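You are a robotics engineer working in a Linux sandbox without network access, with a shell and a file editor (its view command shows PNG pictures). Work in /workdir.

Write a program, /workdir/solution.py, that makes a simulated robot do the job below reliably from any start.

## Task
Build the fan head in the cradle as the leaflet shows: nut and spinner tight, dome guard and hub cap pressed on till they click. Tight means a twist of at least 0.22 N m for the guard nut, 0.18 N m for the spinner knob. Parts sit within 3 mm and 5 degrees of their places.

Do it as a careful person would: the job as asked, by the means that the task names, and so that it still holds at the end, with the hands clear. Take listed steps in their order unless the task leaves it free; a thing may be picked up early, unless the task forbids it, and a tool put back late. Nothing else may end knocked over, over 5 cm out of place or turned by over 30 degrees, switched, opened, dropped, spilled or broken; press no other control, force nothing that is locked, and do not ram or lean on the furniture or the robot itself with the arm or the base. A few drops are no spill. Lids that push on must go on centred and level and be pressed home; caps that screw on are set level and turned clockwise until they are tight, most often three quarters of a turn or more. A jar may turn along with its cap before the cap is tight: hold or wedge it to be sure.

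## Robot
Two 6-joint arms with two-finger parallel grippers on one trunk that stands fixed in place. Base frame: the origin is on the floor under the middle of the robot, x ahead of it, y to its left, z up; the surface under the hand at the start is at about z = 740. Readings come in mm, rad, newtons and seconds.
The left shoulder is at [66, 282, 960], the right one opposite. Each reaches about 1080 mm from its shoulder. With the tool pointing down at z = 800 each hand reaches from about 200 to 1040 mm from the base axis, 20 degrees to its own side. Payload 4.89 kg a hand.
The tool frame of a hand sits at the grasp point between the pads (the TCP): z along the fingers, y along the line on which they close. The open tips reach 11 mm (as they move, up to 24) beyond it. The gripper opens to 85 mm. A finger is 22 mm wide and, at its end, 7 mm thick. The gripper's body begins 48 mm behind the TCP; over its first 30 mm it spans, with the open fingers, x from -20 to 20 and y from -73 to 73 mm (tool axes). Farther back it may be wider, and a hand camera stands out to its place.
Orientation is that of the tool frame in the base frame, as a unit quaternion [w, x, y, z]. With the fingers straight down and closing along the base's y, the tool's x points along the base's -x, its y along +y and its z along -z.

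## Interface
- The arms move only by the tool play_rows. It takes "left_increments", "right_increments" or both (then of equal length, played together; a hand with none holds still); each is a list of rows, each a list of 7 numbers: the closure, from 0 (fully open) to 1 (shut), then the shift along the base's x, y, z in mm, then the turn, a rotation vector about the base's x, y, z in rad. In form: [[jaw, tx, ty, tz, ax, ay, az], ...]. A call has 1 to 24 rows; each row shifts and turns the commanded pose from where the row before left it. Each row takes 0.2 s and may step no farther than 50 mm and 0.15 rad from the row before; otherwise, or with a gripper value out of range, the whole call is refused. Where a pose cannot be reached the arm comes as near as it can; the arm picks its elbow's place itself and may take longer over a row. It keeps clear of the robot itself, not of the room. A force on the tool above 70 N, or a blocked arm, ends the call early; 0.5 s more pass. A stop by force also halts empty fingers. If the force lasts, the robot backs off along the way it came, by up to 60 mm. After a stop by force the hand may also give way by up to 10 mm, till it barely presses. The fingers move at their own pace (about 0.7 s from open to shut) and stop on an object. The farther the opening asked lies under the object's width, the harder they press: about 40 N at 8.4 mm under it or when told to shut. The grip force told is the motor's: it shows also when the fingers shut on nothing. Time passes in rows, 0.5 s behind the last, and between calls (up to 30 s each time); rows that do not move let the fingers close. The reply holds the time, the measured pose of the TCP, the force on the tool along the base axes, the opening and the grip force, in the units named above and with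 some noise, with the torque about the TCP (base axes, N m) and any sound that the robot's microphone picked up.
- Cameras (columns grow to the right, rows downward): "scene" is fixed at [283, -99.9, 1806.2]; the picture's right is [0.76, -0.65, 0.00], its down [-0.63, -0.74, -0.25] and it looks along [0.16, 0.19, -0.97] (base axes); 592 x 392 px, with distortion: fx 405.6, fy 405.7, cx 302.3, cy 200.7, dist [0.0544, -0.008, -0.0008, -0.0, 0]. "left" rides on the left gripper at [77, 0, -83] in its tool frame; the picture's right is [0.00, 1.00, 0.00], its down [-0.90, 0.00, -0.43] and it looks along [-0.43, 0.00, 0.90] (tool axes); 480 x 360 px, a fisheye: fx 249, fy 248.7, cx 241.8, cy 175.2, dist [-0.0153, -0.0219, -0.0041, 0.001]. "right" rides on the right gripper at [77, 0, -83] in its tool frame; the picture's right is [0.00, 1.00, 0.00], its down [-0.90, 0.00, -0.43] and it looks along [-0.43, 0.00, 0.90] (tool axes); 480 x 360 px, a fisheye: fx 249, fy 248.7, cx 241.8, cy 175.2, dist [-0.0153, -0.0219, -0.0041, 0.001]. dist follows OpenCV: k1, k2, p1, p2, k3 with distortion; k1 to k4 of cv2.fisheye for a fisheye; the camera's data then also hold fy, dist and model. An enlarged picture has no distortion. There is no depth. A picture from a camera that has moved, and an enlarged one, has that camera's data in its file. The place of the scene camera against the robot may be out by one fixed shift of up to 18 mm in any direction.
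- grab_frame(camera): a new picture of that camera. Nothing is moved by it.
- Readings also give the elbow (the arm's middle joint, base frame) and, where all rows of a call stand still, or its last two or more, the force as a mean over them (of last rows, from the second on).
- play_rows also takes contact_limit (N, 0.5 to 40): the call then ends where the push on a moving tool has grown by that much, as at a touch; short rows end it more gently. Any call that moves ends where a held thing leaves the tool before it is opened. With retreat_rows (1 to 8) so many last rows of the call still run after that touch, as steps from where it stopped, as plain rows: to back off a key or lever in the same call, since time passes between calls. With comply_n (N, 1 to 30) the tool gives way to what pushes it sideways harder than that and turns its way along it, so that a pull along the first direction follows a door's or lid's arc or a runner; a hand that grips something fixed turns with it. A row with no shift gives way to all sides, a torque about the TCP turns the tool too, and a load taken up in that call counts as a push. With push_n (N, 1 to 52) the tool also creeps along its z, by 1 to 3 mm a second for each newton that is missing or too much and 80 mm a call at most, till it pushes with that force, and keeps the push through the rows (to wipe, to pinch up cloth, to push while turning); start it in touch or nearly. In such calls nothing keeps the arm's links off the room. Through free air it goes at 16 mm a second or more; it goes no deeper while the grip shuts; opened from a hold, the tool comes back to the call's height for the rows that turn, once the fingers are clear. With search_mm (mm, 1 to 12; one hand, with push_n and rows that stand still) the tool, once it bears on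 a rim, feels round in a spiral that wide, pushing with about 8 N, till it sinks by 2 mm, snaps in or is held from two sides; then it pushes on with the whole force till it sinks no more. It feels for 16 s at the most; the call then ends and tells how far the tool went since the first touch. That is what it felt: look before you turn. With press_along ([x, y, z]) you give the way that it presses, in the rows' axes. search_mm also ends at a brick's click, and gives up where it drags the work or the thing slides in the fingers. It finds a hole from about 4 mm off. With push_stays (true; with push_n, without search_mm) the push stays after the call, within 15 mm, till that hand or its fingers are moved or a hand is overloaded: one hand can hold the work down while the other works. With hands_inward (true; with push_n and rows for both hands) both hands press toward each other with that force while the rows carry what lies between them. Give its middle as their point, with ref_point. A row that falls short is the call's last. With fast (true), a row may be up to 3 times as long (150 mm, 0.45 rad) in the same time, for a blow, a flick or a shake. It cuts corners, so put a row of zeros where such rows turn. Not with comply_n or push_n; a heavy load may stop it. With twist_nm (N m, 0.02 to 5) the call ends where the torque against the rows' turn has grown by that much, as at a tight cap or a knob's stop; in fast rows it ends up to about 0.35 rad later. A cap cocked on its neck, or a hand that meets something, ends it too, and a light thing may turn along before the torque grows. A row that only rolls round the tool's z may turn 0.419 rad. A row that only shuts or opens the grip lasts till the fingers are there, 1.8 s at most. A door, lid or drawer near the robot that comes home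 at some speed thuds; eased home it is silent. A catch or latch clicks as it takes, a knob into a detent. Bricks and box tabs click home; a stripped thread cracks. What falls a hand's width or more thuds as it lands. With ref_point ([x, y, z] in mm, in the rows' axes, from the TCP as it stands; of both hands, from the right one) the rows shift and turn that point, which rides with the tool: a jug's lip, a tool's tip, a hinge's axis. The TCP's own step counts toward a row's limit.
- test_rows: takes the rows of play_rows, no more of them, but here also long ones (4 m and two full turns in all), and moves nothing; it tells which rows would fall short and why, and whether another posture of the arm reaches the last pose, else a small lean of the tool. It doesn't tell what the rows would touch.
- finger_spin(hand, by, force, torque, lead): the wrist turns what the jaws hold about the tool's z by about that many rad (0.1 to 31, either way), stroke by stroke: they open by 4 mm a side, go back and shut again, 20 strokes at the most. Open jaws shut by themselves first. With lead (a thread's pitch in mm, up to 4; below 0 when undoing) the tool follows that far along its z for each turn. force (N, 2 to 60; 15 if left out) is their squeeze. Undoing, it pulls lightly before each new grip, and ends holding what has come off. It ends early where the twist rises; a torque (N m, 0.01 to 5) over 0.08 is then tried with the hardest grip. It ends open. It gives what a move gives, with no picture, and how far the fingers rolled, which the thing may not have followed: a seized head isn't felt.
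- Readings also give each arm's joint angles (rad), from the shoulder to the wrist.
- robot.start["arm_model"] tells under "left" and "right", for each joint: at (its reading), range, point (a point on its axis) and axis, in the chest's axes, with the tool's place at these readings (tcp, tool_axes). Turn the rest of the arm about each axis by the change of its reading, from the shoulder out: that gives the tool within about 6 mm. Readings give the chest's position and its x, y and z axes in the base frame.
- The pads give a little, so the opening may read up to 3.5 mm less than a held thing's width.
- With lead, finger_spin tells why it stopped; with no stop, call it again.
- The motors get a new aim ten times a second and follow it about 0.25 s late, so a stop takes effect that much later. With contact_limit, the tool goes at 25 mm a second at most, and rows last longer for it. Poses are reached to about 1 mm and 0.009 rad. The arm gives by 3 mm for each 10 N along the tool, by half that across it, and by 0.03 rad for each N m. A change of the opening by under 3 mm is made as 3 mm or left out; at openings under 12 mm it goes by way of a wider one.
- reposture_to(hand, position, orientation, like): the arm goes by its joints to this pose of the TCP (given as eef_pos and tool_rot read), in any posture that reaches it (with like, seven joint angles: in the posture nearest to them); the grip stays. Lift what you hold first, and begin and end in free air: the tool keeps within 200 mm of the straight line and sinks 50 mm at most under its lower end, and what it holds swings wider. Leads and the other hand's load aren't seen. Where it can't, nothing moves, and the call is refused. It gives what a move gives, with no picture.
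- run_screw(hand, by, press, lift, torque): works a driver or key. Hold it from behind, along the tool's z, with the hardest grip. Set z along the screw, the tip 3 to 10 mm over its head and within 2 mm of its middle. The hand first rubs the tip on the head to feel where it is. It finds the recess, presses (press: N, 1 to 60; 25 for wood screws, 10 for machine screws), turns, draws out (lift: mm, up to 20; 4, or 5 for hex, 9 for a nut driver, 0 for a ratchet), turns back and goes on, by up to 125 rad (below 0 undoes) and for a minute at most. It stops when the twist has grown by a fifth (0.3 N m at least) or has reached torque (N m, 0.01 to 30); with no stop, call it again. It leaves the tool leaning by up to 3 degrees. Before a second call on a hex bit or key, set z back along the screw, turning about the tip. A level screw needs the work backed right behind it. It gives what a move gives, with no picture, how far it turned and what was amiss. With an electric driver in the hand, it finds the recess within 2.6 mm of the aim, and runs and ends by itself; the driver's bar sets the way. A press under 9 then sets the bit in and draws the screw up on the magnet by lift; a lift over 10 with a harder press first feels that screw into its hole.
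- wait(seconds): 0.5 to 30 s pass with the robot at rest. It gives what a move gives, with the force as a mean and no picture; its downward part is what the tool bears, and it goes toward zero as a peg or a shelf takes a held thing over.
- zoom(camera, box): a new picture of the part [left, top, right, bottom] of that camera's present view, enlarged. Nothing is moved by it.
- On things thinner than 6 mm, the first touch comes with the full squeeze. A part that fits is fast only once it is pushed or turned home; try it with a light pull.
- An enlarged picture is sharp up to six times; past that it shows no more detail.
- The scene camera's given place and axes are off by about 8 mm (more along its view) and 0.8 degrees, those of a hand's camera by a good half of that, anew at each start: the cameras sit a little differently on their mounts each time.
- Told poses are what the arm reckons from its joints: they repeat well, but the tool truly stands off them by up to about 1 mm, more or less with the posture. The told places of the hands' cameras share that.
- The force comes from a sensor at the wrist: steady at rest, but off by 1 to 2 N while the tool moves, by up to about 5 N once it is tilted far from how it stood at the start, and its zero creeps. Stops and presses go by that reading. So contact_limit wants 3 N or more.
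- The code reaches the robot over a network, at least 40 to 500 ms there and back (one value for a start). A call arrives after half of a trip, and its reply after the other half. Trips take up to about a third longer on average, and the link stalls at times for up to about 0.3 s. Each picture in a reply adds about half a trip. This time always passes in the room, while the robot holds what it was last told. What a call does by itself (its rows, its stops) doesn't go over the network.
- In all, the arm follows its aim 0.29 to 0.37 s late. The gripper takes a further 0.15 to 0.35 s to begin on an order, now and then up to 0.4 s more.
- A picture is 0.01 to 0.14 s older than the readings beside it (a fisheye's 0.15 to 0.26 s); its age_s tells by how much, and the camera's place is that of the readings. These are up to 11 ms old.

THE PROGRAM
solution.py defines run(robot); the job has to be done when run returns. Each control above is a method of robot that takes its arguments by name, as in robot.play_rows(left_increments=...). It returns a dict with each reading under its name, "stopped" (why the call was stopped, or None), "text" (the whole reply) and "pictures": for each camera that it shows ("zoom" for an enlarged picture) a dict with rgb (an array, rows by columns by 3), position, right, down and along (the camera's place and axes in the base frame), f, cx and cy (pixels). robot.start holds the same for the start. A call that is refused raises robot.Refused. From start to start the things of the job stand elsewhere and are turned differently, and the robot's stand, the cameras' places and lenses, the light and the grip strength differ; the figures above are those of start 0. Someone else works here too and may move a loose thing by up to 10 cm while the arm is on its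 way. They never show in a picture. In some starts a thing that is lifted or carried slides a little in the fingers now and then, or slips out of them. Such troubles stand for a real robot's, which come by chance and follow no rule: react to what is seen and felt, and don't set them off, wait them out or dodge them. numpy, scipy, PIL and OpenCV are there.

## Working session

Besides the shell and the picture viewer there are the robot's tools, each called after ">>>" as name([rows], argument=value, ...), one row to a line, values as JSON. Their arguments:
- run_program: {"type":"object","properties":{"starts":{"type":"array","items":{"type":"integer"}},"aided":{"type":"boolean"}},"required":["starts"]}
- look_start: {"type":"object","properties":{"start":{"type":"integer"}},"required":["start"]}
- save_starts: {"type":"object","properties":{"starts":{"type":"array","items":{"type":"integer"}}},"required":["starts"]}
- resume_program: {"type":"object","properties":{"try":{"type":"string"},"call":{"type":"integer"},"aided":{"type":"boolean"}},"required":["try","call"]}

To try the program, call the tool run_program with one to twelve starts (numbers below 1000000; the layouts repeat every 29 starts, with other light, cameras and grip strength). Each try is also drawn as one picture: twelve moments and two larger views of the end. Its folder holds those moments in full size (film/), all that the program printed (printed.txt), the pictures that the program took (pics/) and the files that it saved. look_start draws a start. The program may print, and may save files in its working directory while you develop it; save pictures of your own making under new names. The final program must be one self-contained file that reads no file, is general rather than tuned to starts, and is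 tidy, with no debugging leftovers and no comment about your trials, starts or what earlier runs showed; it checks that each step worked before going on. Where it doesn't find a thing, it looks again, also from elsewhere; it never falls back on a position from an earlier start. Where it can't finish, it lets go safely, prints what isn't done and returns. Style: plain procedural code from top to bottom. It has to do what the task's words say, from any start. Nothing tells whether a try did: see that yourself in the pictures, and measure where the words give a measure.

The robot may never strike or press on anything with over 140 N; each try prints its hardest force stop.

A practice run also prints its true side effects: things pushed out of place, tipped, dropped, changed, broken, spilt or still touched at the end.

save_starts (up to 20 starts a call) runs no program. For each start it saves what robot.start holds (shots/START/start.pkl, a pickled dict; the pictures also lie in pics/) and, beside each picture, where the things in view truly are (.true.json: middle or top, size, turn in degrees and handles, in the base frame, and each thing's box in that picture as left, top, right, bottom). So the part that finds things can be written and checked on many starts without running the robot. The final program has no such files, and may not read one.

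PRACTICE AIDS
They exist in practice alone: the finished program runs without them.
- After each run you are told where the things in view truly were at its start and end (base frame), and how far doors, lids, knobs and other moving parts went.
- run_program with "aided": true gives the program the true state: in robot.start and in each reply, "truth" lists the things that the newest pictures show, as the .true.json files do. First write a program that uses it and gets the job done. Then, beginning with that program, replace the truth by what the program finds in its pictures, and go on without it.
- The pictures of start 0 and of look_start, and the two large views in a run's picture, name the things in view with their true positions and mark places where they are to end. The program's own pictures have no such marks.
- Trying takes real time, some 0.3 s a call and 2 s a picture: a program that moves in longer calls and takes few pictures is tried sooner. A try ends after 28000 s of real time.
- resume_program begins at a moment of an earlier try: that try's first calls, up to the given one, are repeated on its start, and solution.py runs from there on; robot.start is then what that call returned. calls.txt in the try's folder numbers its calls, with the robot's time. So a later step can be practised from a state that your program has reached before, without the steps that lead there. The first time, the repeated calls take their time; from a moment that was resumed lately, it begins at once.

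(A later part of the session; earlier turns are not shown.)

```bash
cd /workdir && cat src/a_vision.py
```

```text
"""Builds the fan head in its cradle, in the leaflet's order.

The hand cameras find the cradle and the parts by their outlines; the cradle also serves to
calibrate each camera. Every part is measured in the hand, lowered by touch, screwed or pressed
home where it has to be, and checked in a picture. Lengths are in mm, angles in rad.
"""
import itertools

import cv2
import numpy as np
from scipy.spatial.transform import Rotation

TABLE = 740.0
UP = np.array([0.0, 0.0, 1.0])


# ---------------------------------------------------------------- outlines of the parts

def rot(vector):
    return Rotation.from_rotvec(vector).as_matrix()


def about_z(angle):
    return rot([0, 0, angle])


def elements(base, out, near, far):
    """Edge elements in a part's frame (z from its foot), five vectors each: where the edge shows
    when its wall faces the camera, where it shows when the wall faces away, the direction out of
    the part, the wall's normal and the edge's direction. near and far are (distance along out, height)."""
    base, out = np.broadcast_arrays(np.array(base, float), np.array(out, float))
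    (a, low), (b, high) = near, far or near
    wall = (high - low) * out + (a - b) * UP
    return np.stack([base + a * out + low * UP, base + b * out + high * UP, out, wall, np.cross(UP, out)], axis=1)


def ring(count, near, far=None, hole=False):
    angle = (np.arange(count) + 0.5) * 2 * np.pi / count
    out = np.stack([np.cos(angle), np.sin(angle), 0 * angle], axis=1)
    if hole:
        return elements([0, 0, 0], -out, (-near[0], near[1]), far and (-far[0], far[1]))
    return elements([0, 0, 0], out, near, far)


def side(count, half, near, far=None, hole=False):
    base = np.outer(np.linspace(-half, half, count), [0, 1, 0])
    if hole:
        return elements(base, [-1, 0, 0], (-near[0], near[1]), far and (-far[0], far[1]))
    return elements(base, [1, 0, 0], near, far)


def fourfold(*pieces):
    return np.vstack([piece @ about_z(k * np.pi / 2).T for k in range(4) for piece in pieces])


def blade():
    angle = np.radians(np.arange(-135, 136, 15))[:, None]
    radius = np.interp(abs(angle), np.radians(np.arange(0, 136, 15)), [24.6, 25.1, 25.5, 24.7, 24.8, 26.1, 26.7, 26.3, 25, 24.3])
    out = np.hstack([np.cos(angle), np.sin(angle), 0 * angle])
    return elements([41, 0, 9.7] + radius * out + (7.1 * np.sin(angle) - 1.85 * np.sin(2 * angle)) * UP, out, (0, -1), (0, 1))


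def vents():
    """The five black slots in a side of the motor; they show only from the front."""
    edges = [((y + s * 1.05, z), (-s, 0)) for y in range(-10, 11, 5) for s in (-1, 1) for z in (34, 39.5, 45)]
    edges += [((y, 39.4 + s * 8.3), (0, -s)) for y in range(-10, 11, 5) for s in (-1, 1)] * 2
    return np.array([[(25, *at), (np.nan,) * 3, (0, *out), (1, 0, -0.15), (0, -out[1], out[0])] for at, out in edges])


# Per thing: the picture channel in which it stands out, whether its yaw shows, and its outline.
LOOKS = {
    'cradle': ('black', True, fourfold(side(10, 16, (33.9, 8), (33.9, 32)), side(10, 16, (25.6, 8), (25.6, 28), hole=True))),
    'motor': ('light', True, fourfold(side(12, 17, (24.85, 53)))),
    'held motor': ('light', True, fourfold(vents(), side(8, 16, (24.85, 53)), side(8, 16, (25, 1.2), (24.85, 53)))),
    'bowl guard': ('light', False, np.vstack([ring(40, (27.05, 2.5)), ring(24, (10.2, 2.5), hole=True),
                                              ring(24, (59.5, 3.4)), ring(24, (56.3, 3.4), hole=True),
                                              ring(30, (83.6, 29), (80, 38.3)), ring(30, (76.7, 38.3), hole=True)])),
    'guard nut': ('dark', False, np.vstack([ring(60, (20.4, 0), (20, 11.5)), ring(20, (10.3, 0), (10.3, 12.2), hole=True)])),
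    'impeller': ('blue', True, fourfold(blade())),
    'spinner knob': ('red', False, ring(48, (13.05, 0), (13.05, 12))),
    'dome guard': ('light', False, np.vstack([ring(40, (21.8, 50)), ring(30, (51.4, 39.3)), ring(30, (48.1, 39.3), hole=True),
                                              ring(30, (83.8, 11.1)), ring(30, (80.1, 11.1), hole=True)])),
    'hub cap': ('blue', False, ring(60, (18, 0), (18, 10.3))),
}
ON_TABLE = {'motor': 'bright', 'guard nut': 'grey'}


# ---------------------------------------------------------------- finding outlines in pictures

def prepare(shot, mount):
    """A picture with its camera's pose corrected by mount, and the channels made from it."""
    u, _, vt = np.linalg.svd(np.array([shot['right'], shot['down'], shot['along']], float).T)
    rgb = cv2.GaussianBlur(np.asarray(shot['rgb'], np.float32), (0, 0), 0.8)
    r, g, b = (c - np.median(c) for c in np.log(rgb + 12).transpose(2, 0, 1))
    light, tint = (r + g + b) / 3, b - (r + g) / 2
    gaudy = cv2.dilate(np.uint8((light > 0.33) | (abs(tint) > 0.25) | (abs(r - g) > 0.15)), np.ones((5, 5)))
    pic = {'eye': np.array(shot['position'], float), 'axes': u @ vt, 'f': float(shot['f']),
           'centre': np.array([shot['cx'], shot['cy']], float), 'rgb': rgb,
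           'light': light / 0.1, 'dark': -light / 0.1, 'black': -light / 0.3, 'bright': np.maximum(light, 0) / 0.2,
           'grey': np.where(gaudy, np.float32('nan'), (2 * tint - light) / 0.12),
           'slate': np.where((abs(tint) > 0.25) | (abs(r - g) > 0.15), np.float32('nan'), np.maximum(2 * tint - light, 0) / 0.25),
           'red': (r - g) / 0.3, 'ruddy': np.maximum(r - g, 0) / 0.3, 'blue': (b - r) / 0.3}
    return remount(pic, mount)


def remount(pic, change):
    return dict(pic, eye=pic['eye'] + pic['axes'] @ change[:3], axes=pic['axes'] @ rot(change[3:]))


def project(pic, points):
    seen = (points - pic['eye']) @ pic['axes']
    return seen[..., :2] / seen[..., 2:] * pic['f'] + pic['centre']


def sample(image, columns, rows):
    return cv2.remap(image, np.float32(columns), np.float32(rows), cv2.INTER_LINEAR, borderValue=(np.nan,) * 3)


def finger_reach(opening):
    """How far the finger tips stand beyond the TCP at an opening."""
    return np.sqrt(57.15 ** 2 - (opening / 2 - 5.5) ** 2) - 32.9


def in_view(pic, points):
    """Which points lie in the picture and not behind the fingers."""
    pixels = project(pic, points)
    clear = ((pixels > 3) & (pixels < np.array(pic['rgb'].shape[1::-1]) - 4)).all(axis=1)
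    tcp, axes, opening = pic['tool']
    eye, points = (pic['eye'] - tcp) @ axes, (points - tcp) @ axes
    for x in (11, 0, -11):
        _, y, z = (eye + (points - eye) * ((x - eye[0]) / np.minimum(points[:, :1] - eye[0], -1e-6))).T
        back, beside = finger_reach(opening) + 1 - z, abs(y) - opening / 2
        clear &= ~((points[:, 0] < x + 2) & (back > 0) & (beside > -1) & (beside < 14 + 0.75 * back))
    return clear


def match(pic, channel, outline, places, turn, gap):
    """For each of the places, the share of the outline that the picture shows there."""
    near, far, out, wall, _ = np.float32(outline @ turn.T @ pic['axes']).transpose(1, 0, 2)
    scores = []
    for block in np.array_split(np.float32((places - pic['eye']) @ pic['axes']), len(places) // 500 + 1):
        facing = block @ wall.T + (near * wall).sum(axis=1) < 0
        seen = [block[:, k, None] + np.where(facing, near[:, k], far[:, k]) for k in range(3)]
        sides = []
        for step in (-gap * out, gap * out):
            scale = pic['f'] / (seen[2] + step[:, 2])
            sides.append(sample(pic[channel], *((seen[k] + step[:, k]) * scale + float(pic['centre'][k]) for k in range(2))))
        scores.append(np.nan_to_num(np.tanh(sides[0] - sides[1])).mean(axis=1))
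    return np.concatenate(scores)


def grid(reach, step, axes=((1, 0, 0), (0, 1, 0))):
    ticks = np.arange(-reach, reach + step / 2, step)
    return np.stack(np.meshgrid(ticks, ticks), axis=-1).reshape(-1, 2) @ np.array(axes, float)


def best_near(pic, name, place, yaw):
    """The best (score, place, yaw) of a standing thing within a few mm and degrees of a guess."""
    channel, has_yaw, outline = LOOKS[name]
    places = place + grid(4, 0.8)
    tries = [(match(pic, ON_TABLE.get(name, channel), outline, places, about_z(a), 1.6), a)
             for a in yaw + np.radians(np.arange(-8, 9, 2) if has_yaw else [0])]
    scores, yaw = max(tries, key=lambda t: t[0].max())
    return scores.max(), places[scores.argmax()], yaw


def candidates(pic, name, places, count=3):
    """The likeliest of the places for a standing thing, as (score, place, yaw), best first."""
    channel, has_yaw, outline = LOOKS[name]
    places = places[in_view(pic, places)]
    if len(places) == 0:
        return []
    yaws = np.radians(np.arange(0, 90, 10) if has_yaw else [0])
    scores = np.array([match(pic, ON_TABLE.get(name, channel), outline, places, about_z(yaw), 2.5) for yaw in yaws])
    found = []
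    for _ in range(count):
        k, i = np.unravel_index(scores.argmax(), scores.shape)
        scores[:, np.linalg.norm(places - places[i], axis=1) < 12] = -1
        found.append(best_near(pic, name, places[i], yaws[k]))
    return sorted(found, key=lambda f: -f[0])


def showing(pic, outline, place, turn):
    """The points of an outline as the camera sees it, in the thing's frame."""
    near, far, _, wall, _ = outline.transpose(1, 0, 2)
    return np.where((((pic['eye'] - place) @ turn - near) * wall).sum(axis=1, keepdims=True) > 0, near, far)


def trace(pic, name, place, turn, window):
    """The picture's edges within a window across the outline: the outline's points, the edges'
    pixels, their normals scaled to mm, and how many points were in view."""
    channel, _, outline = LOOKS[name]
    own = showing(pic, outline, place, turn)
    visible = in_view(pic, place + own @ turn.T)
    if not visible.any():
        return own[:0], np.zeros((0, 2)), np.zeros((0, 2)), 0
    own, out, way = own[visible], outline[visible, 2], outline[visible, 4]
    points = place + own @ turn.T
    pixels = project(pic, points)
    along = project(pic, points + 0.1 * way @ turn.T) - pixels
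    along /= np.linalg.norm(along, axis=1, keepdims=True)
    across = along[:, ::-1] * [1, -1]
    across *= np.sign(((project(pic, points + 0.1 * out @ turn.T) - pixels) * across).sum(axis=1, keepdims=True))
    scale = pic['f'] / np.linalg.norm(place - pic['eye'])
    half = int(max(5, 2 * window * scale))
    ticks = np.arange(-half - 2, half + 3) / 2
    lines = [(pixels + k * along)[:, None] + across[:, None] * ticks[:, None] for k in (-1.5, 0, 1.5)]
    colour, level = (sum(sample(pic[c], at[..., 0], at[..., 1]) for at in lines) / 3 for c in ('rgb', channel))
    slope = np.nan_to_num(np.linalg.norm(colour[:, 2:] - colour[:, :-2], axis=2))
    left, middle, right = slope[:, :-2], slope[:, 1:-1], slope[:, 2:]
    peak = (middle >= left) & (middle > right) & (middle > 1.5) & (level[:, 4:] < level[:, :-4])
    merit = peak * np.sqrt(middle) * np.exp(-0.5 * (ticks[2:-2] / (0.35 * half)) ** 2)
    best = np.arange(len(own)), merit.argmax(axis=1)
    bend = np.minimum(left[best] - 2 * middle[best] + right[best], -1e-6)
    offset = ticks[2:-2][best[1]] + 0.25 * (left[best] - right[best]) / bend
    good = peak[best]
    return own[good], (pixels + across * offset[:, None])[good], across[good] / scale, len(own)


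def refine(pics, name, place, turn, slack, basis=np.eye(3), windows=(2.5, 1.5, 0.8)):
    """Fits a thing's pose to the edges in the pictures. slack holds how far the guess may be off:
    shifts along and turns about the basis' axes and, if given, six errors of the camera's mount.
    Returns the place, the turn, the share of the outline that fits and the mount's errors."""
    slack = np.pad(np.array(slack, float), (0, 12 - len(slack)))

    def unpack(x):
        x = x * slack
        return place + basis @ x[:3], rot(basis @ x[3:6]) @ turn, [remount(pic, x[6:]) for pic in pics]

    def misfit(x):
        at, turned, views = unpack(x)
        return np.concatenate([((project(view, at + own @ turned.T) - pixels) * normals).sum(axis=1)
                               for view, (own, pixels, normals, _) in zip(views, traces)])

    x = np.zeros(12)
    for window in windows:
        at, turned, views = unpack(x)
        traces = [trace(view, name, at, turned, window) for view in views]
        for _ in range(5):
            errors = misfit(x)
            slopes = np.stack([(misfit(x + 1e-3 * e) - errors) / 1e-3 for e in np.eye(12)], axis=1)
            weighted = slopes.T / (1 + (errors / (0.3 * window)) ** 2) / 0.5 ** 2
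            x = x - np.linalg.solve(weighted @ slopes + np.eye(12), weighted @ errors + x)
    share = (abs(misfit(x)) < 0.6).sum() / max(20, sum(t[3] for t in traces))
    return *unpack(x)[:2], share, x[6:] * slack[6:]
```

```bash
cd /workdir && cat src/a_tumble.py src/b_robot.py
```

```text
# ---------------------------------------------------------------- finding a part that lies anyhow

def circle(radius, count=24):
    angle = np.arange(count) * 2 * np.pi / count
    return radius * np.stack([np.cos(angle), np.sin(angle), 0 * angle], axis=1)


def creases(starts, ends, left, right):
    """Edges of a body, four vectors each: the middle, the way and the normals of the faces to the left and right."""
    return np.stack(np.broadcast_arrays((starts + ends) / 2, ends - starts, left, right), axis=-2).reshape(-1, 4, 3)


def lathe(*profile, shape=circle(1), flanks=0):
    """The edges of a body whose cross-section runs anticlockwise through these (radius, height).
    The section's first sides, as many as flanks, also show as upright edges."""
    rings = np.array([radius * shape + height * UP for radius, height in profile])
    ahead, above = np.roll(rings, -1, axis=1), np.roll(rings, -1, axis=0)
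    faces = np.cross(np.roll(shape, -1, axis=0) - shape, above - rings)
    faces /= np.linalg.norm(faces, axis=2, keepdims=True)
    edges = np.vstack([creases(rings, ahead, faces, np.roll(faces, 1, axis=0)),
                       creases(*(a[:flanks] for a in (rings, above, np.roll(faces, 1, axis=1), faces)))])
    return edges[edges[:, 1].any(axis=1) & ((edges[:, 2] * edges[:, 3]).sum(axis=1) < 0.999)]


def wire(inner, outer, low, high):
    return lathe((outer, low), (outer, high), (inner, high), (inner, low))


def patch(corners, face, back=(0, 0, 0)):
    """The outline of a spot on a face, which runs clockwise if the spot is dark; with a back, of a thin sheet."""
    return creases(corners, np.roll(corners, -1, axis=0), face, back)


def motor_body():
    square = fourfold(np.array([[1, y, 0] for y in np.linspace(-0.86, 0.86, 5)]))
    slots = [patch(np.array([[25, y - 1, 31], [25, y - 1, 48], [25, y + 1, 48], [25, y + 1, 31]]), (1, 0, 0))[::2] for y in range(-10, 11, 5)]
    return np.vstack([lathe(*((25, z) for z in np.linspace(0, 54, 5)), (0, 54), (0, 0), shape=square, flanks=4), fourfold(*slots)])


# Per part: the picture channel in which it stands out however it lies; the height and radius of its
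# core, which shows as a blob from every side; its edges; and the least score of a match.
BODIES = {
    'motor': ('light', 28, 25, motor_body(), 0.5),
    'bowl guard': ('light', 1.5, 22, np.vstack([wire(10.2, 27, 0, 2.5), wire(56.5, 59.3, 0.5, 3.2),
                                                lathe((83.6, 29), (80, 38.3), (76.7, 38.3), (76.7, 29))]), 0.4),
    'guard nut': ('slate', 6.2, 17, lathe((20.1, 0), (20.1, 6), (20.1, 12.4), (10.3, 12.4), (10.3, 0), flanks=2), 0.38),
    'impeller': ('blue', 12, 40, fourfold(patch(blade()[:, :2].mean(axis=1), (0, -0.27, 0.96), (0, 0.27, -0.96))[:-1]), 0.5),
    'spinner knob': ('ruddy', 8, 12, lathe((13, 0), (13, 6), (13, 12), (10.2, 16), (0, 16), (0, 0), flanks=3), 0.5),
    'dome guard': ('light', 50, 18, np.vstack([wire(0, 21.8, 46, 51), wire(48.3, 51.2, 36.3, 39.1), wire(80.1, 83.8, 0, 11.1)]), 0.45),
    'hub cap': ('blue', 6, 15, lathe((18, 0), (18, 5), (18, 10.3), (16.5, 12), (0, 12), (0, 0), flanks=2), 0.55),
}
SOCKETS = {'spinner knob': patch(circle(3.9, 12), -UP), 'hub cap': patch(circle(7.2, 12), -UP)}
FLIP = np.diag([1.0, -1.0, -1.0])
# The turns about its core that leave a part looking much the same.
TWINS = {'motor': [FLIP, *rot(circle(np.pi / 2, 4))], 'spinner knob': [FLIP], 'hub cap': [FLIP], 'dome guard': [FLIP]}


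def unhidden(pic, name, wires):
    """The picture with the part's channel as 'seen', where the fingers are blanked and wires up to
    that thick painted over, and with the lightness of what has the part's colour as 'shade'."""
    rows, columns = np.mgrid[:pic['rgb'].shape[0], :pic['rgb'].shape[1]]
    rays = np.dstack([(np.dstack([columns, rows]) - pic['centre']) / pic['f'], np.ones(rows.shape)]).reshape(-1, 3)
    clear, level = in_view(pic, pic['eye'] + 400 * rays @ pic['axes'].T).reshape(rows.shape), pic[BODIES[name][0]]
    if wires:
        level = cv2.morphologyEx(np.nan_to_num(level), cv2.MORPH_CLOSE, cv2.getStructuringElement(cv2.MORPH_ELLIPSE, (wires, wires))) + 0 * level
    return dict(pic, seen=np.where(clear, level, np.float32('nan')), shade=np.where(pic[BODIES[name][0]] > 1, pic['light'] / 2, np.float32('nan')))


def blobs(pics, name, points, count):
    """Those of the points in space at which the pictures best agree on a blob like the part's core."""
    radius, levels = BODIES[name][2], []
    for pic in pics:
        size = radius * pic['f'] / np.linalg.norm(points.mean(axis=0) - pic['eye'])
        level = cv2.GaussianBlur(np.tanh(np.nan_to_num(pic['seen']) / 6), (0, 0), size / 2.5)
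        around = np.sort([np.roll(level, shift[:2].astype(int), (0, 1)) for shift in circle(1.8 * size, 10)], axis=0)
        level = level - around[-3] + 0 * pic['seen']
        levels.append(np.concatenate([sample(level, *project(pic, block).T[:, None])[0] for block in np.array_split(points, len(points) // 30000 + 1)]))
    levels = np.sort(levels, axis=0)
    merit = np.nan_to_num(levels[0] / 2 + levels[1] + np.fmax(levels[1], levels[2]) / 2, nan=-9)
    found = []
    for _ in range(count):
        found.append(points[merit.argmax()])
        merit[np.linalg.norm((points - found[-1]) * [1, 1, 0.6], axis=1) < min(radius, 20)] = -9
    return found


def evidence(pics, channel, edges, cores, turns, gap, shaded=False):
    """For each pose, how much of these edges the pictures show and how much they would show at best.
    The faces are taken to be equally light or, if shaded, the lighter the more they look up."""
    middle, way, left, right = np.einsum('nij,mkj->kinm', np.float32(turns), np.float32(edges), optimize=True)
    middle = middle + np.float32(cores.T[..., None])
    shown, expected = 0, 1e-6
    for pic in pics:
        ray = middle - np.float32(pic['eye'])[:, None, None]
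        levels = [((face * ray).sum(axis=0) < 0) * (0.3 + np.maximum(face[2], 0) if shaded else np.float32(1)) for face in (left, right)]
        seen, step = (np.tensordot(np.float32(pic['axes'].T), v, 1) for v in (ray, way))
        pixels = seen[:2] / seen[2]
        along = step[:2] - pixels * step[2]
        length = np.hypot(*along) + 1e-6
        across = np.stack([along[1], -along[0]]) * ((gap / seen[2] + 0.8 / pic['f']) / length)
        sides = [sample(pic[channel], *((pixels + s * across) * pic['f'] + np.float32(pic['centre'])[:, None, None])) for s in (1, -1)]
        weights = (levels[0] - levels[1]) * np.sqrt(length)
        shown = shown + (weights * np.nan_to_num(np.tanh(sides[0] - sides[1]))).sum(axis=1)
        expected = expected + abs(weights).sum(axis=1)
    return shown, expected


def agreement(pics, name, cores, turns, gap):
    """For each pose of a part's core, how well the pictures show the edges that it would have there."""
    lift = np.outer([BODIES[name][1], 0, 0, 0], UP)
    edges = BODIES[name][3] - lift
    shown, expected = evidence(pics, 'seen', edges, cores, turns, gap, name == 'motor')
    if name in SOCKETS:
        dark, due = evidence(pics, 'shade', SOCKETS[name] - lift, cores, turns, gap)
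        shown = shown + dark - 0.5 * due
    return shown / expected - 0.03 * np.maximum(TABLE - gap - cores[:, 2] - (turns[:, 2] @ edges[:, 0].T).min(axis=1), 0)


def anneal(pics, name, core, turns, spreads):
    """Improves guesses of a part's pose by ever smaller random changes; gives the best as (score, core, turn)."""
    chance, size = np.random.default_rng(0), np.linalg.norm(BODIES[name][3][:, 0] - BODIES[name][1] * UP, axis=1).mean()
    cores = core + 0 * turns[:, 0]
    for spread in spreads:
        scores = agreement(pics, name, cores, turns, 0.3 + 0.35 * spread)
        order = np.argsort(-scores)
        best = scores[order[0]], cores[order[0]], turns[order[0]]
        parents = np.resize(order[:15], 300)
        noise = chance.normal(size=(2, len(parents), 3)) * spread * np.linspace(0, 1, len(parents))[:, None]
        cores, turns = cores[parents] + noise[0] * [1, 1, 1.5], rot(noise[1] * 1.5 / size) @ turns[parents]
    return best


def locate(pics, name, points, likely, guess=None):
    """The poses of a part with its core at one of the points, however it lies, as (score, core, turn),
    best first. Where the pictures leave open which way its axis points, the likely way counts.
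    Given a guess (core, turn), only poses near that are tried."""
    def ranked(poses):
        return sorted((pose for pose in poses if np.linalg.norm(points - pose[1], axis=1).min() < 7),
                      key=lambda pose: -pose[0] - 0.04 * (name in SOCKETS) * (pose[2][:, 2] @ likely))

    pics = [unhidden(pic, name, 7 * (guess is None and name in ('guard nut', *SOCKETS))) for pic in pics]
    turns = np.vstack([Rotation.random(1497, 0).as_matrix(), rot(np.outer([0, 0.5, 1], UP))])
    if name not in TWINS:
        turns[turns[:, :, 2] @ (likely if name == 'guard nut' else UP) < 0, :, 1:] *= -1
    if guess:
        starts = [(guess[0], few) for few in np.split(turns, 6) + [guess[1][None]]]
    elif name == 'motor':
        starts = [(core - 24 * UP, few) for core in blobs(pics, name, points, 12) for few in np.split(turns, 5)]
    else:
        starts = [(core, turns) for core in blobs(pics, name, points, 30)]
    found = ranked(anneal(pics, name, *start, (8, 7, 6, 5, 4, 3, 2)) for start in starts)[:8]
    found += [(score, core, turn @ twin) for score, core, turn in found[:4] for twin in TWINS.get(name, [])]
    found = ranked(anneal(pics, name, core, turn[None], (5, 4, 3, 3, 2, 2, 1.5, 1, 1, 0.7, 0.7)) for _, core, turn in found)
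    return [pose for k, pose in enumerate(found) if all(np.linalg.norm(pose[1] - better[1]) > 20 for better in found[:k])]


# ---------------------------------------------------------------- moving and looking

DOWN = np.diag([-1.0, 1.0, -1.0])
CAMERA = np.array([77.0, 0.0, -83.0])
CAMERA_AXES = np.array([[0, 1, 0], [-0.903, 0, -0.429], [-0.429, 0, 0.903]]).T
PARK = {'left': (400, 480, 1090), 'right': (400, -480, 1090)}

# The state of the run. A pose is (x, y, z, lean about x, lean about y, yaw) of a tool pointing down.
robot = None
reading, sounds = {}, []
aim, jaw, hold, mount, axis, places = {}, {}, {}, {}, {}, {}


def orientation(pose):
    return rot([pose[3], pose[4], 0]) @ about_z(pose[5]) @ DOWN


def pose_of(position, axes, near_yaw):
    lean = np.cross(axes[:, 2], UP)
    lean *= 1 / np.sinc(np.arccos(np.clip(-axes[2, 2], -1, 1)) / np.pi)
    level = rot(-lean) @ axes @ DOWN
    yaw = np.arctan2(level[1, 0], level[0, 0])
    return np.array([*position, *lean[:2], near_yaw + (yaw - near_yaw + np.pi) % (2 * np.pi) - np.pi])


def upright(x, y, z, yaw=0.0):
    return np.array([x, y, z, 0, 0, yaw], float)


def measured(hand):
    w, x, y, z = reading[hand + '_tool_rot']
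    joints = reading[hand + '_joint angles']
    wound = (joints[-1] - joints[0]) * (1 if hand == 'left' else -1)
    return pose_of(reading[hand + '_eef_pos'], Rotation.from_quat([x, y, z, w]).as_matrix(), wound)


def width(hand):
    return reading[hand + '_grip_width']


def call(control, **arguments):
    reply = getattr(robot, control)(**arguments)
    reading.clear()
    reading.update(reply)
    sounds.append(reading.get('heard') or '')
    log(control, arguments)  #DEV


def closure(opening):
    return float(np.clip(1 - opening / 85, 0, 1))


def rows_along(hand, poses):
    return [[jaw[hand], *map(float, b[:3] - a[:3]),
             *map(float, Rotation.from_matrix(orientation(b) @ orientation(a).T).as_rotvec())]
            for a, b in zip(poses, poses[1:])]


def move(hand, pose, step=40.0, **options):
    """Takes the tool to a pose in a straight line; tells whether it got there."""
    start = aim[hand]
    change = pose - start
    count = int(max(np.linalg.norm(change[:3]) / step, np.linalg.norm(change[3:]) / 0.13)) + 1
    rows = rows_along(hand, list(np.linspace(start, pose, count + 1)) + [pose] * (0 if options else 2))
    for first in range(0, len(rows), 24):
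        call('play_rows', **{hand + '_increments': rows[first:first + 24]}, **options)
        if reading['stopped'] or 'out of reach' in reading['text']:
            break
    error = measured(hand) - pose
    arrived = not reading['stopped'] and np.linalg.norm(error[:3]) < 3 and np.linalg.norm(error[3:]) < 0.03
    aim[hand] = pose + (0.3 if arrived else 1) * error
    return arrived


def rise(hand, z):
    """Goes straight up, also past the stop that comes when the fingers leave a thing."""
    pose = np.array([*aim[hand][:2], z, *aim[hand][3:]])
    for _ in range(2):
        if aim[hand][2] < z - 3:
            move(hand, pose)


def lower(hand, pose, step=2.5):
    """Goes down slowly; stops at a light touch and then tells False."""
    return move(hand, pose, step, contact_limit=4)


def grip(hand, opening):
    jaw[hand] = closure(opening)
    call('play_rows', **{hand + '_increments': [[jaw[hand], 0, 0, 0, 0, 0, 0]]})


def push(hand, force, **options):
    call('play_rows', **{hand + '_increments': [[jaw[hand], 0, 0, 0, 0, 0, 0]] * 8}, push_n=force, **options)
    aim[hand] = measured(hand)


def reachable(hand, *poses):
    reply = robot.test_rows(**{hand + '_increments': rows_along(hand, [aim[hand], *poses])})
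    'short' in reply['text'] and note('test', reply['text'][:200])  #DEV
    return 'in reach' in reply['text'] and 'short' not in reply['text']


def park(hand):
    if np.linalg.norm(aim[hand][:3] - PARK[hand]) > 10:
        rise(hand, PARK[hand][2])
        if not (move(hand, upright(*PARK[hand])) or move(hand, upright(*PARK[hand]))):
            raise RuntimeError(f'the {hand} arm could not be taken out of the way')


def travel(hand, pose):
    """Takes the empty hand to a pose, over everything on the table, with the other arm out of the way."""
    for other in PARK:
        if other != hand:
            park(other)
    height = max(pose[2], TABLE + 200 + 70 * max(np.hypot(*pose[3:5]), np.hypot(*aim[hand][3:5])))
    rise(hand, height)
    move(hand, np.array([*pose[:2], max(height, min(aim[hand][2], height + 100)), *pose[3:]]))
    return move(hand, pose)


def look(hand, point=None, radius=0):
    """An enlarged picture of what lies within a radius of a point, or of all in front of the fingers."""
    lens = robot.start['pictures'][hand]
    rows, columns = lens['rgb'].shape[:2]
    pose = measured(hand)
    centre, half = np.array([lens['cx'], 120.0]), 120.0
    if point is not None:
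        ray = ((point - pose[:3]) @ orientation(pose) - CAMERA) @ CAMERA_AXES
        across = np.hypot(*ray[:2]) + 1e-9
        centre = [lens['cx'], lens['cy']] + ray[:2] / across * np.arctan2(across, ray[2]) * lens['f']
        half = np.clip(np.arctan(radius / np.linalg.norm(ray)) * lens['f'], 45, 130)
    centre = np.clip(centre, half, [columns - half, rows - half])
    box = [int(v) for v in (*(centre - half), *(centre + half))]
    shot = robot.zoom(camera=hand, box=box)['pictures']['zoom']
    pic = dict(prepare(shot, mount[hand]), tool=(pose[:3], orientation(pose), width(hand)))
    keep(hand, shot, pic)  #DEV
    return pic
```

```bash
cd /workdir && sed -n 1,370p src/c_job.py
```

```text
# ---------------------------------------------------------------- finding the cradle and the parts

# Per part, in the leaflet's order: its radius and height; the width at which the fingers hold it,
# their opening before, and the height of their tips on it; the height of its foot over the table
# where it first rests in the fan head, and when it is home; the least score of a match from afar,
# and the least share of its outline that has to fit from close by.
PARTS = {name: dict(zip(('radius', 'height', 'width', 'opening', 'tips', 'rests', 'home', 'score', 'share'), values)) for name, values in {
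    'motor': (33, 114, 19.6, 44, 58, 8, 8, 0.75, 0.72),
    'bowl guard': (84, 39, 3.6, 28, 31, 63, 63, 0.55, 0.42),
    'guard nut': (21, 13, 39.6, 56, 2, 74, 66, 0.62, 0.6),
    'impeller': (66, 28, 33.0, 46, 19, 82, 82, 0.52, 0.6),
    'spinner knob': (14, 16, 25.7, 42, 2, 116, 110, 0.75, 0.6),
    'dome guard': (85, 58, 43.0, 58, 42, 94, 93, 0.5, 0.48),
    'hub cap': (18, 12, 35.5, 52, 2, 145, 144, 0.78, 0.55),
}.items()}
THREADS = {'guard nut': (1.3, 0.42), 'spinner knob': (1.0, 0.34)}  # pitch, and the twist to tighten to
SNAPS = {'dome guard': 51, 'hub cap': 12}  # the height of the face that is pressed
# The holds that are not round a part's axis, with the spots on the part that the pads go to: the
# bowl by its rim; and, for turning them over, the dome by its rim and the impeller by a blade.
RIM_HOLD = {'spots': [(0, 78.6, 36), (0, -78.6, 36)]}
UPTURNED = {'dome guard': {'width': 4.2, 'opening': 28, 'tips': 50, 'spots': [(0, 82, 55), (0, -82, 55)], 'lean': 1.2},
            'impeller': {'width': 51, 'opening': 66, 'tips': 2, 'spots': [(41, 0, 16)], 'lean': 0.85}}
# The room that the larger parts take up, as rings (inner radius, outer radius, bottom, top).
BULK = {'motor': [(0, 33, 0, 55), (0, 10, 0, 114)],
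        'bowl guard': [(0, 60, 0, 3), (62, 72, 0, 15), (70, 85, 15, 39)],
        'impeller': [(0, 66, 0, 19), (0, 17, 0, 28)],
        'dome guard': [(0, 85, 0, 20), (0, 70, 0, 32), (0, 52, 0, 41), (0, 23, 0, 58)]}
STEEPEST = 0.9  # how far the hand may lean from the upright
done, stood = [], []


def on_table(xy):
    return np.array([xy[0], xy[1], TABLE])


def apart(a, b):
    return np.linalg.norm((np.asarray(a) - b)[..., :2], axis=-1)


def yaw_of(turn):
    return np.arctan2(turn[1, 0], turn[0, 0])


def tilt_of(turn):
    return np.arccos(np.clip(turn[2, 2], -1, 1))


def lowest(name, turn):
    """The height of a turned part's lowest point over the middle of its foot."""
    return (BODIES[name][3][:, 0] @ turn[2]).min()


def hand_for(place):
    return 'left' if place[1] > 0 else 'right'


def find_cradle():
    for hand, x, y in (('right', 480, 0), ('left', 480, 230), ('right', 620, -50), ('left', 620, 230), ('right', 420, -230)):
        travel(hand, upright(x, y, TABLE + 360))
        for score, place, _ in candidates(look(hand), 'cradle', on_table((x, y)) + grid(330, 3), 1):
            if score > 0.68:
                return place
    raise RuntimeError('the cradle was not found')


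def calibrate(hand, place):
    """Works out the camera's mount and the cradle's pose for this hand from several views of the cradle."""
    pics = []
    for dx, dy, height, heading in ((0, 0, 150, 1.5), (0, 0, 150, -1.5), (0, 50, 240, -0.7), (-70, -40, 200, 0), (50, 0, 145, 0), (0, 0, 145, 0),
                                    (0, 0, 170, -1.2), (0, 0, 170, 1.2), (20, 30, 190, 0.5)):
        pose = upright(*(place + [dx, dy, height]), heading)
        move(hand, pose) if pics else travel(hand, pose)
        pic = look(hand, place + 20 * UP, 70)
        pics.append(dict(pic, fit=fit_cradle(pic, place)))
        good = [pic for pic in pics if pic['fit'][2] > 0.75]
        if len(pics) >= 6 and len(good) >= 5:
            centre, turn, share, errors = refine_mount(good)
            note('calibrated', hand, centre, np.degrees(yaw_of(turn)), share, errors * [1, 1, 1, 1e3, 1e3, 1e3])  #DEV
            if share > 0.75:
                axis[hand], mount[hand], places['cradle'] = centre, errors, (centre, turn)
                return
    raise RuntimeError('the cradle could not be measured')


def fit_cradle(pic, place):
    """Where a picture from an uncalibrated camera shows the cradle."""
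    guesses = [found for height in (-10, -5, 0, 5, 10) for found in candidates(pic, 'cradle', place + height * UP + grid(24, 2), 1)]
    return max((refine([pic], 'cradle', at, about_z(yaw), [2, 2, 4, 0, 0, 0.05]) for _, at, yaw in guesses), key=lambda fit: fit[2])


def refine_mount(pics):
    """Fits the mount first to where each picture shows the cradle, then to the cradle's edges."""
    rows = [np.hstack([np.eye(3, 2), -pic['axes'], -np.cross(pic['axes'].T, pic['fit'][0] - pic['eye']).T]) for pic in pics]
    misses = [pic['fit'][0] - TABLE * UP for pic in pics]
    prior = np.diag([0, 0, 0.1, 0.1, 0.1, 100, 100, 100])
    x = np.linalg.lstsq(np.vstack([*rows, prior]), np.concatenate([*misses, np.zeros(8)]), rcond=None)[0]
    place, turn, share, rest = refine([remount(pic, x[2:]) for pic in pics], 'cradle', on_table(x[:2]), pics[-1]['fit'][1],
                                      [5, 5, 0, 0, 0, 0.05, 3, 3, 3, 0.005, 0.005, 0.005])
    return place, turn, share, x[2:] + rest


def taken(name):
    """The discs of table that the cradle and the other loose parts cover, as (place, radius)."""
    return [(places[other][0], PARTS[other]['radius'] if other in PARTS else 41) for other in places if other != name]


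def open_places(name, around, reach):
    points = on_table(around) + grid(reach, 3)
    for place, radius in taken(name):
        points = points[apart(points, place) > 0.8 * radius + 0.3 * PARTS[name]['radius']]
    return points


def views(hand, poses, point=None, radius=0):
    pics = []
    for pose in poses:
        pose[0] = max(pose[0], 330)
        move(hand, pose) if pics else travel(hand, pose)
        pics.append(look(hand, point, radius))
    return pics


def survey_views(hand, offsets, yaw):
    return views(hand, [upright(*(places['cradle'][0] + [*offset, 360]), yaw) for offset in offsets])


def identify(pics, names):
    """Notes the places of those parts that show well in all the pictures that have them in view."""
    for name in sorted(names, key=lambda n: -PARTS[n]['radius']):
        places.pop(name, None)
        rated = []
        for pic in pics:
            for _, place, yaw in candidates(pic, name, open_places(name, pic['tool'][0], 330)):
                outline = place + LOOKS[name][2][:, 1] @ about_z(yaw).T
                scores = [best_near(view, name, place, yaw)[0] for view in pics if in_view(view, outline).mean() > 0.9]
                if scores:
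                    rated.append(((max(scores) + np.mean(scores)) / 2, place, yaw))
        rated.sort(key=lambda r: -r[0])
        if rated and rated[0][0] > PARTS[name]['score']:
            places[name] = rated[0][1], about_z(rated[0][2])
        note('identify', name, rated[0], [round(r[0], 2) for r in rated if apart(r[1], rated[0][1]) > 15][:1])  #DEV


def survey(names):
    """Looks over the table for parts, and again from other stations for those still missing."""
    for right, left, yaw in ((((100, -170), (-120, -170), (-120, 90)), ((100, 90), (100, 350), (-120, 350)), 0.0),
                             (((0, -300), (-180, -300), (-180, -30), (40, -30)), ((150, 220), (0, 480), (-150, 480), (-150, 220)), 0.6)):
        identify(survey_views('right', right, -yaw) + survey_views('left', left, yaw), names)
        names = [name for name in names if name not in places]
        if not names:
            return
    raise RuntimeError('not found: ' + ', '.join(names))


def sight(hand, name):
    """Measures a standing part at its noted place; gives how far it is from there, or None if it doesn't show."""
    part, before = PARTS[name], places[name][0]
    pic = look(hand, before + UP * min(part['height'], 50) / 2, part['radius'] + 24)
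    guesses = [places[name]] + [(place, about_z(yaw)) for _, place, yaw in candidates(pic, name, before + grid(12, 3), 2)]
    fits = [refine([pic], name, place, turn, [2, 2, 0, 0, 0, 0.05 * LOOKS[name][1]]) for place, turn in guesses]
    place, turn, share, _ = max(fits, key=lambda fit: fit[2])
    note('sight', name, place, round(np.degrees(yaw_of(turn)), 1), [round(float(f[2]), 2) for f in fits])  #DEV
    if share < part['share']:
        return None
    places[name] = place, turn
    return np.linalg.norm(place - before)


def stands(name):
    """Tells whether a part is seen standing on the table at about its noted place, which is then noted exactly."""
    place, turn = noted = places[name]
    if tilt_of(turn) > (0.06 if name in BULK else 0.25) or place[2] > TABLE + 6:
        return False
    hand = hand_for(place)
    jaw[hand] = closure(PARTS[name]['opening'] + 20)
    travel(hand, upright(max(place[0] - 15, 330), place[1], TABLE + (250 if inside(place) > -40 else 300)))
    places[name] = on_table(place), about_z(yaw_of(turn))
    if sight(hand, name) is None:
        places[name] = noted
    return places[name] is not noted


def resting_points(name, around, margin):
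    """The points round a place at which a part's core could be, with the part lying on the table or on another thing."""
    spots, radius = around + grid(170, 4), PARTS[name]['radius']
    spots = spots[inside(spots) > -margin]
    x, y, inner, outer, bottom, top = obstacles(name, done).T
    off = np.hypot(spots[:, :1] - x, spots[:, 1:2] - y)
    highest = (top * (off < outer + radius)).max(axis=1) + radius + BODIES[name][1]
    solid = (off > inner) & (off < outer + 12) & (bottom < 10) & (outer > 30) & (name == 'guard nut')
    least = (np.minimum(top + 6, 64) * solid).max(axis=1)
    return np.vstack([spots[(least < z) & (z < highest)] + z * UP for z in range(2, 180, 5)])


def seek(name, around, margin):
    """Looks for a part round a place, from high up and then from close by; notes how it lies if it is found."""
    hand, points, likely = hand_for(around), resting_points(name, around, margin), places[name][1][:, 2]
    least, found = BODIES[name][4] + 0.15 * (margin > 100), []
    if len(points) < 2000:
        return False
    jaw[hand] = 0.0
    pics = views(hand, [upright(*(around + [x, y, 360])) for x, y in ((0, -110), (-90, 0), (0, 110), (50, 0))], around, 210)
    for score, core, turn in locate(pics, name, points, likely)[:3]:
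        if score > least - 0.13 and not any(pose[0] > least + 0.15 for pose in found):
            height = max(core[2] + 130, TABLE + (200 if inside(core) > -20 else 300))
            pics = views(hand, [upright(core[0] + x, core[1], height, yaw) for x, yaw in ((0, -1.3), (0, 0), (60, 0), (0, 1.3))],
                         core, PARTS[name]['radius'] * 1.2 + 25)
            found += [pose for pose in locate(pics, name, points, likely, (core, turn)) if pose[0] > least]
    if found:
        _, core, turn = max(found, key=lambda pose: pose[0])
        place = core - BODIES[name][1] * turn[:, 2]
        if name == 'impeller' and tilt_of(turn) < 0.2 and 6 < place[2] - TABLE < 15:  # blades this high: it stands on its head
            place, turn = place + 19.4 * turn[:, 2], turn @ FLIP
        places[name] = place, turn
    return bool(found)


def find_again(name):
    """Finds a part that has moved or fallen, however it lies: round where it last was, then farther out."""
    last = on_table(places[name][0])
    stations = (0, 0), (0, 220), (0, -220), (-160, 110), (-160, -110), (160, 110), (160, -110)
    return any(seek(name, last + [*station, 0], margin) for margin in (70, 400) for station in stations)


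# ---------------------------------------------------------------- picking up and putting down

def obstacles(name, built):
    """Upright rings (x, y, inner radius, outer radius, bottom, top) that stand for all but the named part."""
    centre, turn = places['cradle']
    things = [(*centre[:2], 0, 39, 0, 32)] + [(*(centre + turn @ [x, y, 0])[:2], 0, 20, 0, 8) for x in (-30, 0, 30) for y in (-30, 0, 30)]
    for other, part in PARTS.items():
        if other != name and (other in built or other in places):
            place, foot = (centre, part['home']) if other in built else (places[other][0], 0)
            things += [(*place[:2], inner, outer, foot + bottom, foot + top)
                       for inner, outer, bottom, top in BULK.get(other, [(0, part['radius'], 0, part['height'])])]
    return np.array(things)


def inside(points, *more):
    """How far points lie inside the stretch of table where the parts stood at first; more discs may widen it."""
    ways = circle(1, 48)[:, :2].T
    reach = np.max([place[:2] @ ways + radius for place, radius in (*stood, *more)], axis=0)
    return (reach - points[..., :2] @ ways).min(axis=-1)


def hand_points(pose, opening):
    """Points on the outside of the hand, its camera and the wrist; the first twelve lie on the finger tips."""
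    tip, gap, axes = finger_reach(opening), opening / 2, orientation(pose)
    shape = [(x, s * y, z) for half, y, z in ((11, gap, tip), (11, gap + 8, tip), (11, gap + 14, tip - 12), (14, gap + 26, tip - 28),
                                              (20, gap + 36, -35), (20, 73, -48), (20, 36, -48), (20, 0, -48), (20, 73, -78), (40, 25, -80), (45, 25, -130))
             for s in (-1, 1) for x in (-half, 0, half)] + [(x, y, z) for x in (55, 80, 105) for y in (-22, 0, 22) for z in (-62, -100)]
    wrist = pose[:3] - 242 * axes[:, 2]
    across = np.cross(UP, wrist - [60, np.copysign(290, pose[1]), 0])
    across, link = (v / np.linalg.norm(v) for v in (across, np.cross(across, axes[:, 2])))
    joints = [wrist + a * link + b * across - 50 * UP for a in (-50, 25, 100, 150) for b in (-130, -50, 0, 50, 130) if a > 50 or abs(b) < 60]
    return np.vstack([pose[:3] + np.array(shape) @ axes.T, joints])


def clearance(pose, opening, things):
    """The least room that the hand has at a pose. The finger tips need little of it below them,
    and the wrist may not lean out over the unknown things round the parts."""
    points = hand_points(pose, opening)[:, None]
    height, radius = points[..., 2] - TABLE, apart(points, np.pad(things[:, :2], ((0, 0), (0, 1))))
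    keen = np.where(np.arange(len(points)) < 12, 6, 1)[:, None]
    inner, outer, bottom, top = things[:, 2:].T
    room = min(np.max([inner - radius, radius - outer, bottom - height, keen * (height - top)], axis=0).min(), (keen * height).min())
    if np.hypot(*pose[3:5]) > 0.1:
        wrist, shoulders = backed(pose, 242), [(on_table((0, y)), 0) for y in (-300, 300)]
        room = min(room, 0.45 * (wrist[2] - TABLE) + inside(wrist, *shoulders) - min(inside(pose, *shoulders), 0))
    return room


def backed(pose, distance):
    """A pose drawn back along the fingers."""
    return np.array([*(pose[:3] - distance * orientation(pose)[:, 2]), *pose[3:]])


def hold_for(name, turn):
    """The figures for gripping a part that lies with that turn; for an upturned one they count from its head."""
    usual = {**PARTS[name], 'spots': [(0, 0, PARTS[name]['tips'] + 5)], 'lean': 0}
    return {**usual, **(RIM_HOLD if name == 'bowl guard' else UPTURNED.get(name, {}) if tilt_of(turn) > 1.6 else {})}


def grasps(name, place, turn, built, leans=(0,)):
    """The poses in which a hand could take a part, as (room, pose), the handiest first. The hand
    may lean against the part's axis about the line on which the fingers close."""
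    part, things, options = hold_for(name, turn), obstacles(name, built), []
    if part['lean']:
        place, turn = place + part['height'] * turn[:, 2], turn @ FLIP
    up, floor = (turn[:, 2], part['tips']) if name in BULK else (UP, lowest(name, turn) + part['tips'])
    if part['lean'] and name == 'impeller':
        frames = turn @ rot(np.outer(np.arange(4) * np.pi / 2, UP))
    else:
        frames = about_z(yaw_of(turn[:, 2:])) @ rot([0, tilt_of(turn), 0]) @ rot(np.outer(np.radians(np.arange(-180, 180, 10)), UP))
    for lean, frame, spot in itertools.product(leans, frames, part['spots']):
        axes = frame @ rot([0, lean, 0]) @ DOWN
        if tilt_of(-axes) > STEEPEST or (name not in BULK and abs(axes[2, 1]) > 0.1 + abs(turn[2, 2]) ** 8):
            continue
        tips = frame @ spot + 7 * axes[:, 2]
        tips += up * max(0, floor - tips @ up + abs(up @ axes[:, :2]) @ [11, part['width'] / 2])
        pose = pose_of(place + tips - finger_reach(part['width']) * axes[:, 2], axes, 0.0)
        room = min(clearance(backed(pose, back), part['opening'], things) for back in (0, 20, 40, 70, 100))
        cost = 2 * abs(pose[5]) + 0.01 * apart(pose[:3], axis['left']) + 10 * tilt_of(-axes) ** 2 + 12 * (lean - 0.1) ** 2
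        options.append((min(room, 12) - cost, room, pose))
    return [option[1:] for option in sorted(options, key=lambda option: -option[0])]


def overhead(pose):
    """The pose from which the hand comes straight down to draw near another along its fingers."""
    start = backed(pose, 100)
    return np.array([*start[:2], max(start[2], TABLE + 240), *pose[3:]])


def first_in_reach(hand, options, least):
    """The first of the (room, pose) options with that much room that the hand can come down to."""
    for pose in [pose for room, pose in options if room > least and abs(pose[5]) < 3][:60]:
        if reachable(hand, overhead(pose), backed(pose, 100), pose):
            return pose


def choose_grasp(hand, name, avoided):
    """The handiest grasp that is in reach and has room, or else the least want of it. The hand leans
    against the part only where it has to, and keeps off the avoided poses."""
    place, turn = places[name]
    most, lean = 2.6 if name not in BULK else 1.4 if name == 'motor' else 0.6, hold_for(name, turn)['lean']
    every = np.arange(0 if lean else -most, most + 0.1, 0.2)
    first = [lean] if lean or tilt_of(turn) < 0.5 else every
    for leans, least, unlike in (first, 2, 0.5), (every, 2, 0.5), (every, -4, 0.5), (every, -50, 0.3):
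        options = [(room, pose) for room, pose in grasps(name, place, turn, done, leans)
                   if all(np.linalg.norm((pose - other) * np.repeat([0.02, 1], 3)) > unlike for other in avoided)]
        pose = first_in_reach(hand, options, least)
        if pose is not None:
            note('grasp', name, pose, 'room', next(r for r, p in options if p is pose))  #DEV
            return pose
    raise RuntimeError(f'there is no room for the hand at the {name}')


def holding(hand):
    return abs(width(hand) - hold[hand]['width']) < 3.5 and width(hand) > 1.2


def withdraw(hand):
    """Draws the open hand back along its fingers, also past the stop that comes when they leave a thing."""
    pose = backed(aim[hand], 100)
    if not move(hand, pose, 15):
        move(hand, pose, 15)


def take(name, standing, avoided):
    """One go at gripping a part at its noted place. Gives the hand, and the part's place and turn in
    the tool's frame; or None, and adds the pose that failed to the avoided ones."""
    place, turn = places[name]
    hand = hand_for(place)
    part = hold[hand] = hold_for(name, turn)
    pose = choose_grasp(hand, name, avoided[-2:])
    jaw[hand] = closure(part['opening'])
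    ready = (travel(hand, overhead(pose)) and lower(hand, backed(pose, 100), 10)
             and lower(hand, backed(pose, part['height'] - part['tips'] + 14), 4))
    if ready and standing:
        moved = sight(hand, name)
        ready, shift = moved is not None and moved < 3, np.pad(places[name][0] - place, (0, 3))
        if ready:
            pose = pose + shift
            move(hand, aim[hand] + shift)
    if ready and (lower(hand, pose) or np.linalg.norm(measured(hand)[:3] - pose[:3]) < 5):
        grip(hand, 0)
        if holding(hand):
            tool, (place, turn) = measured(hand), places.pop(name)
```

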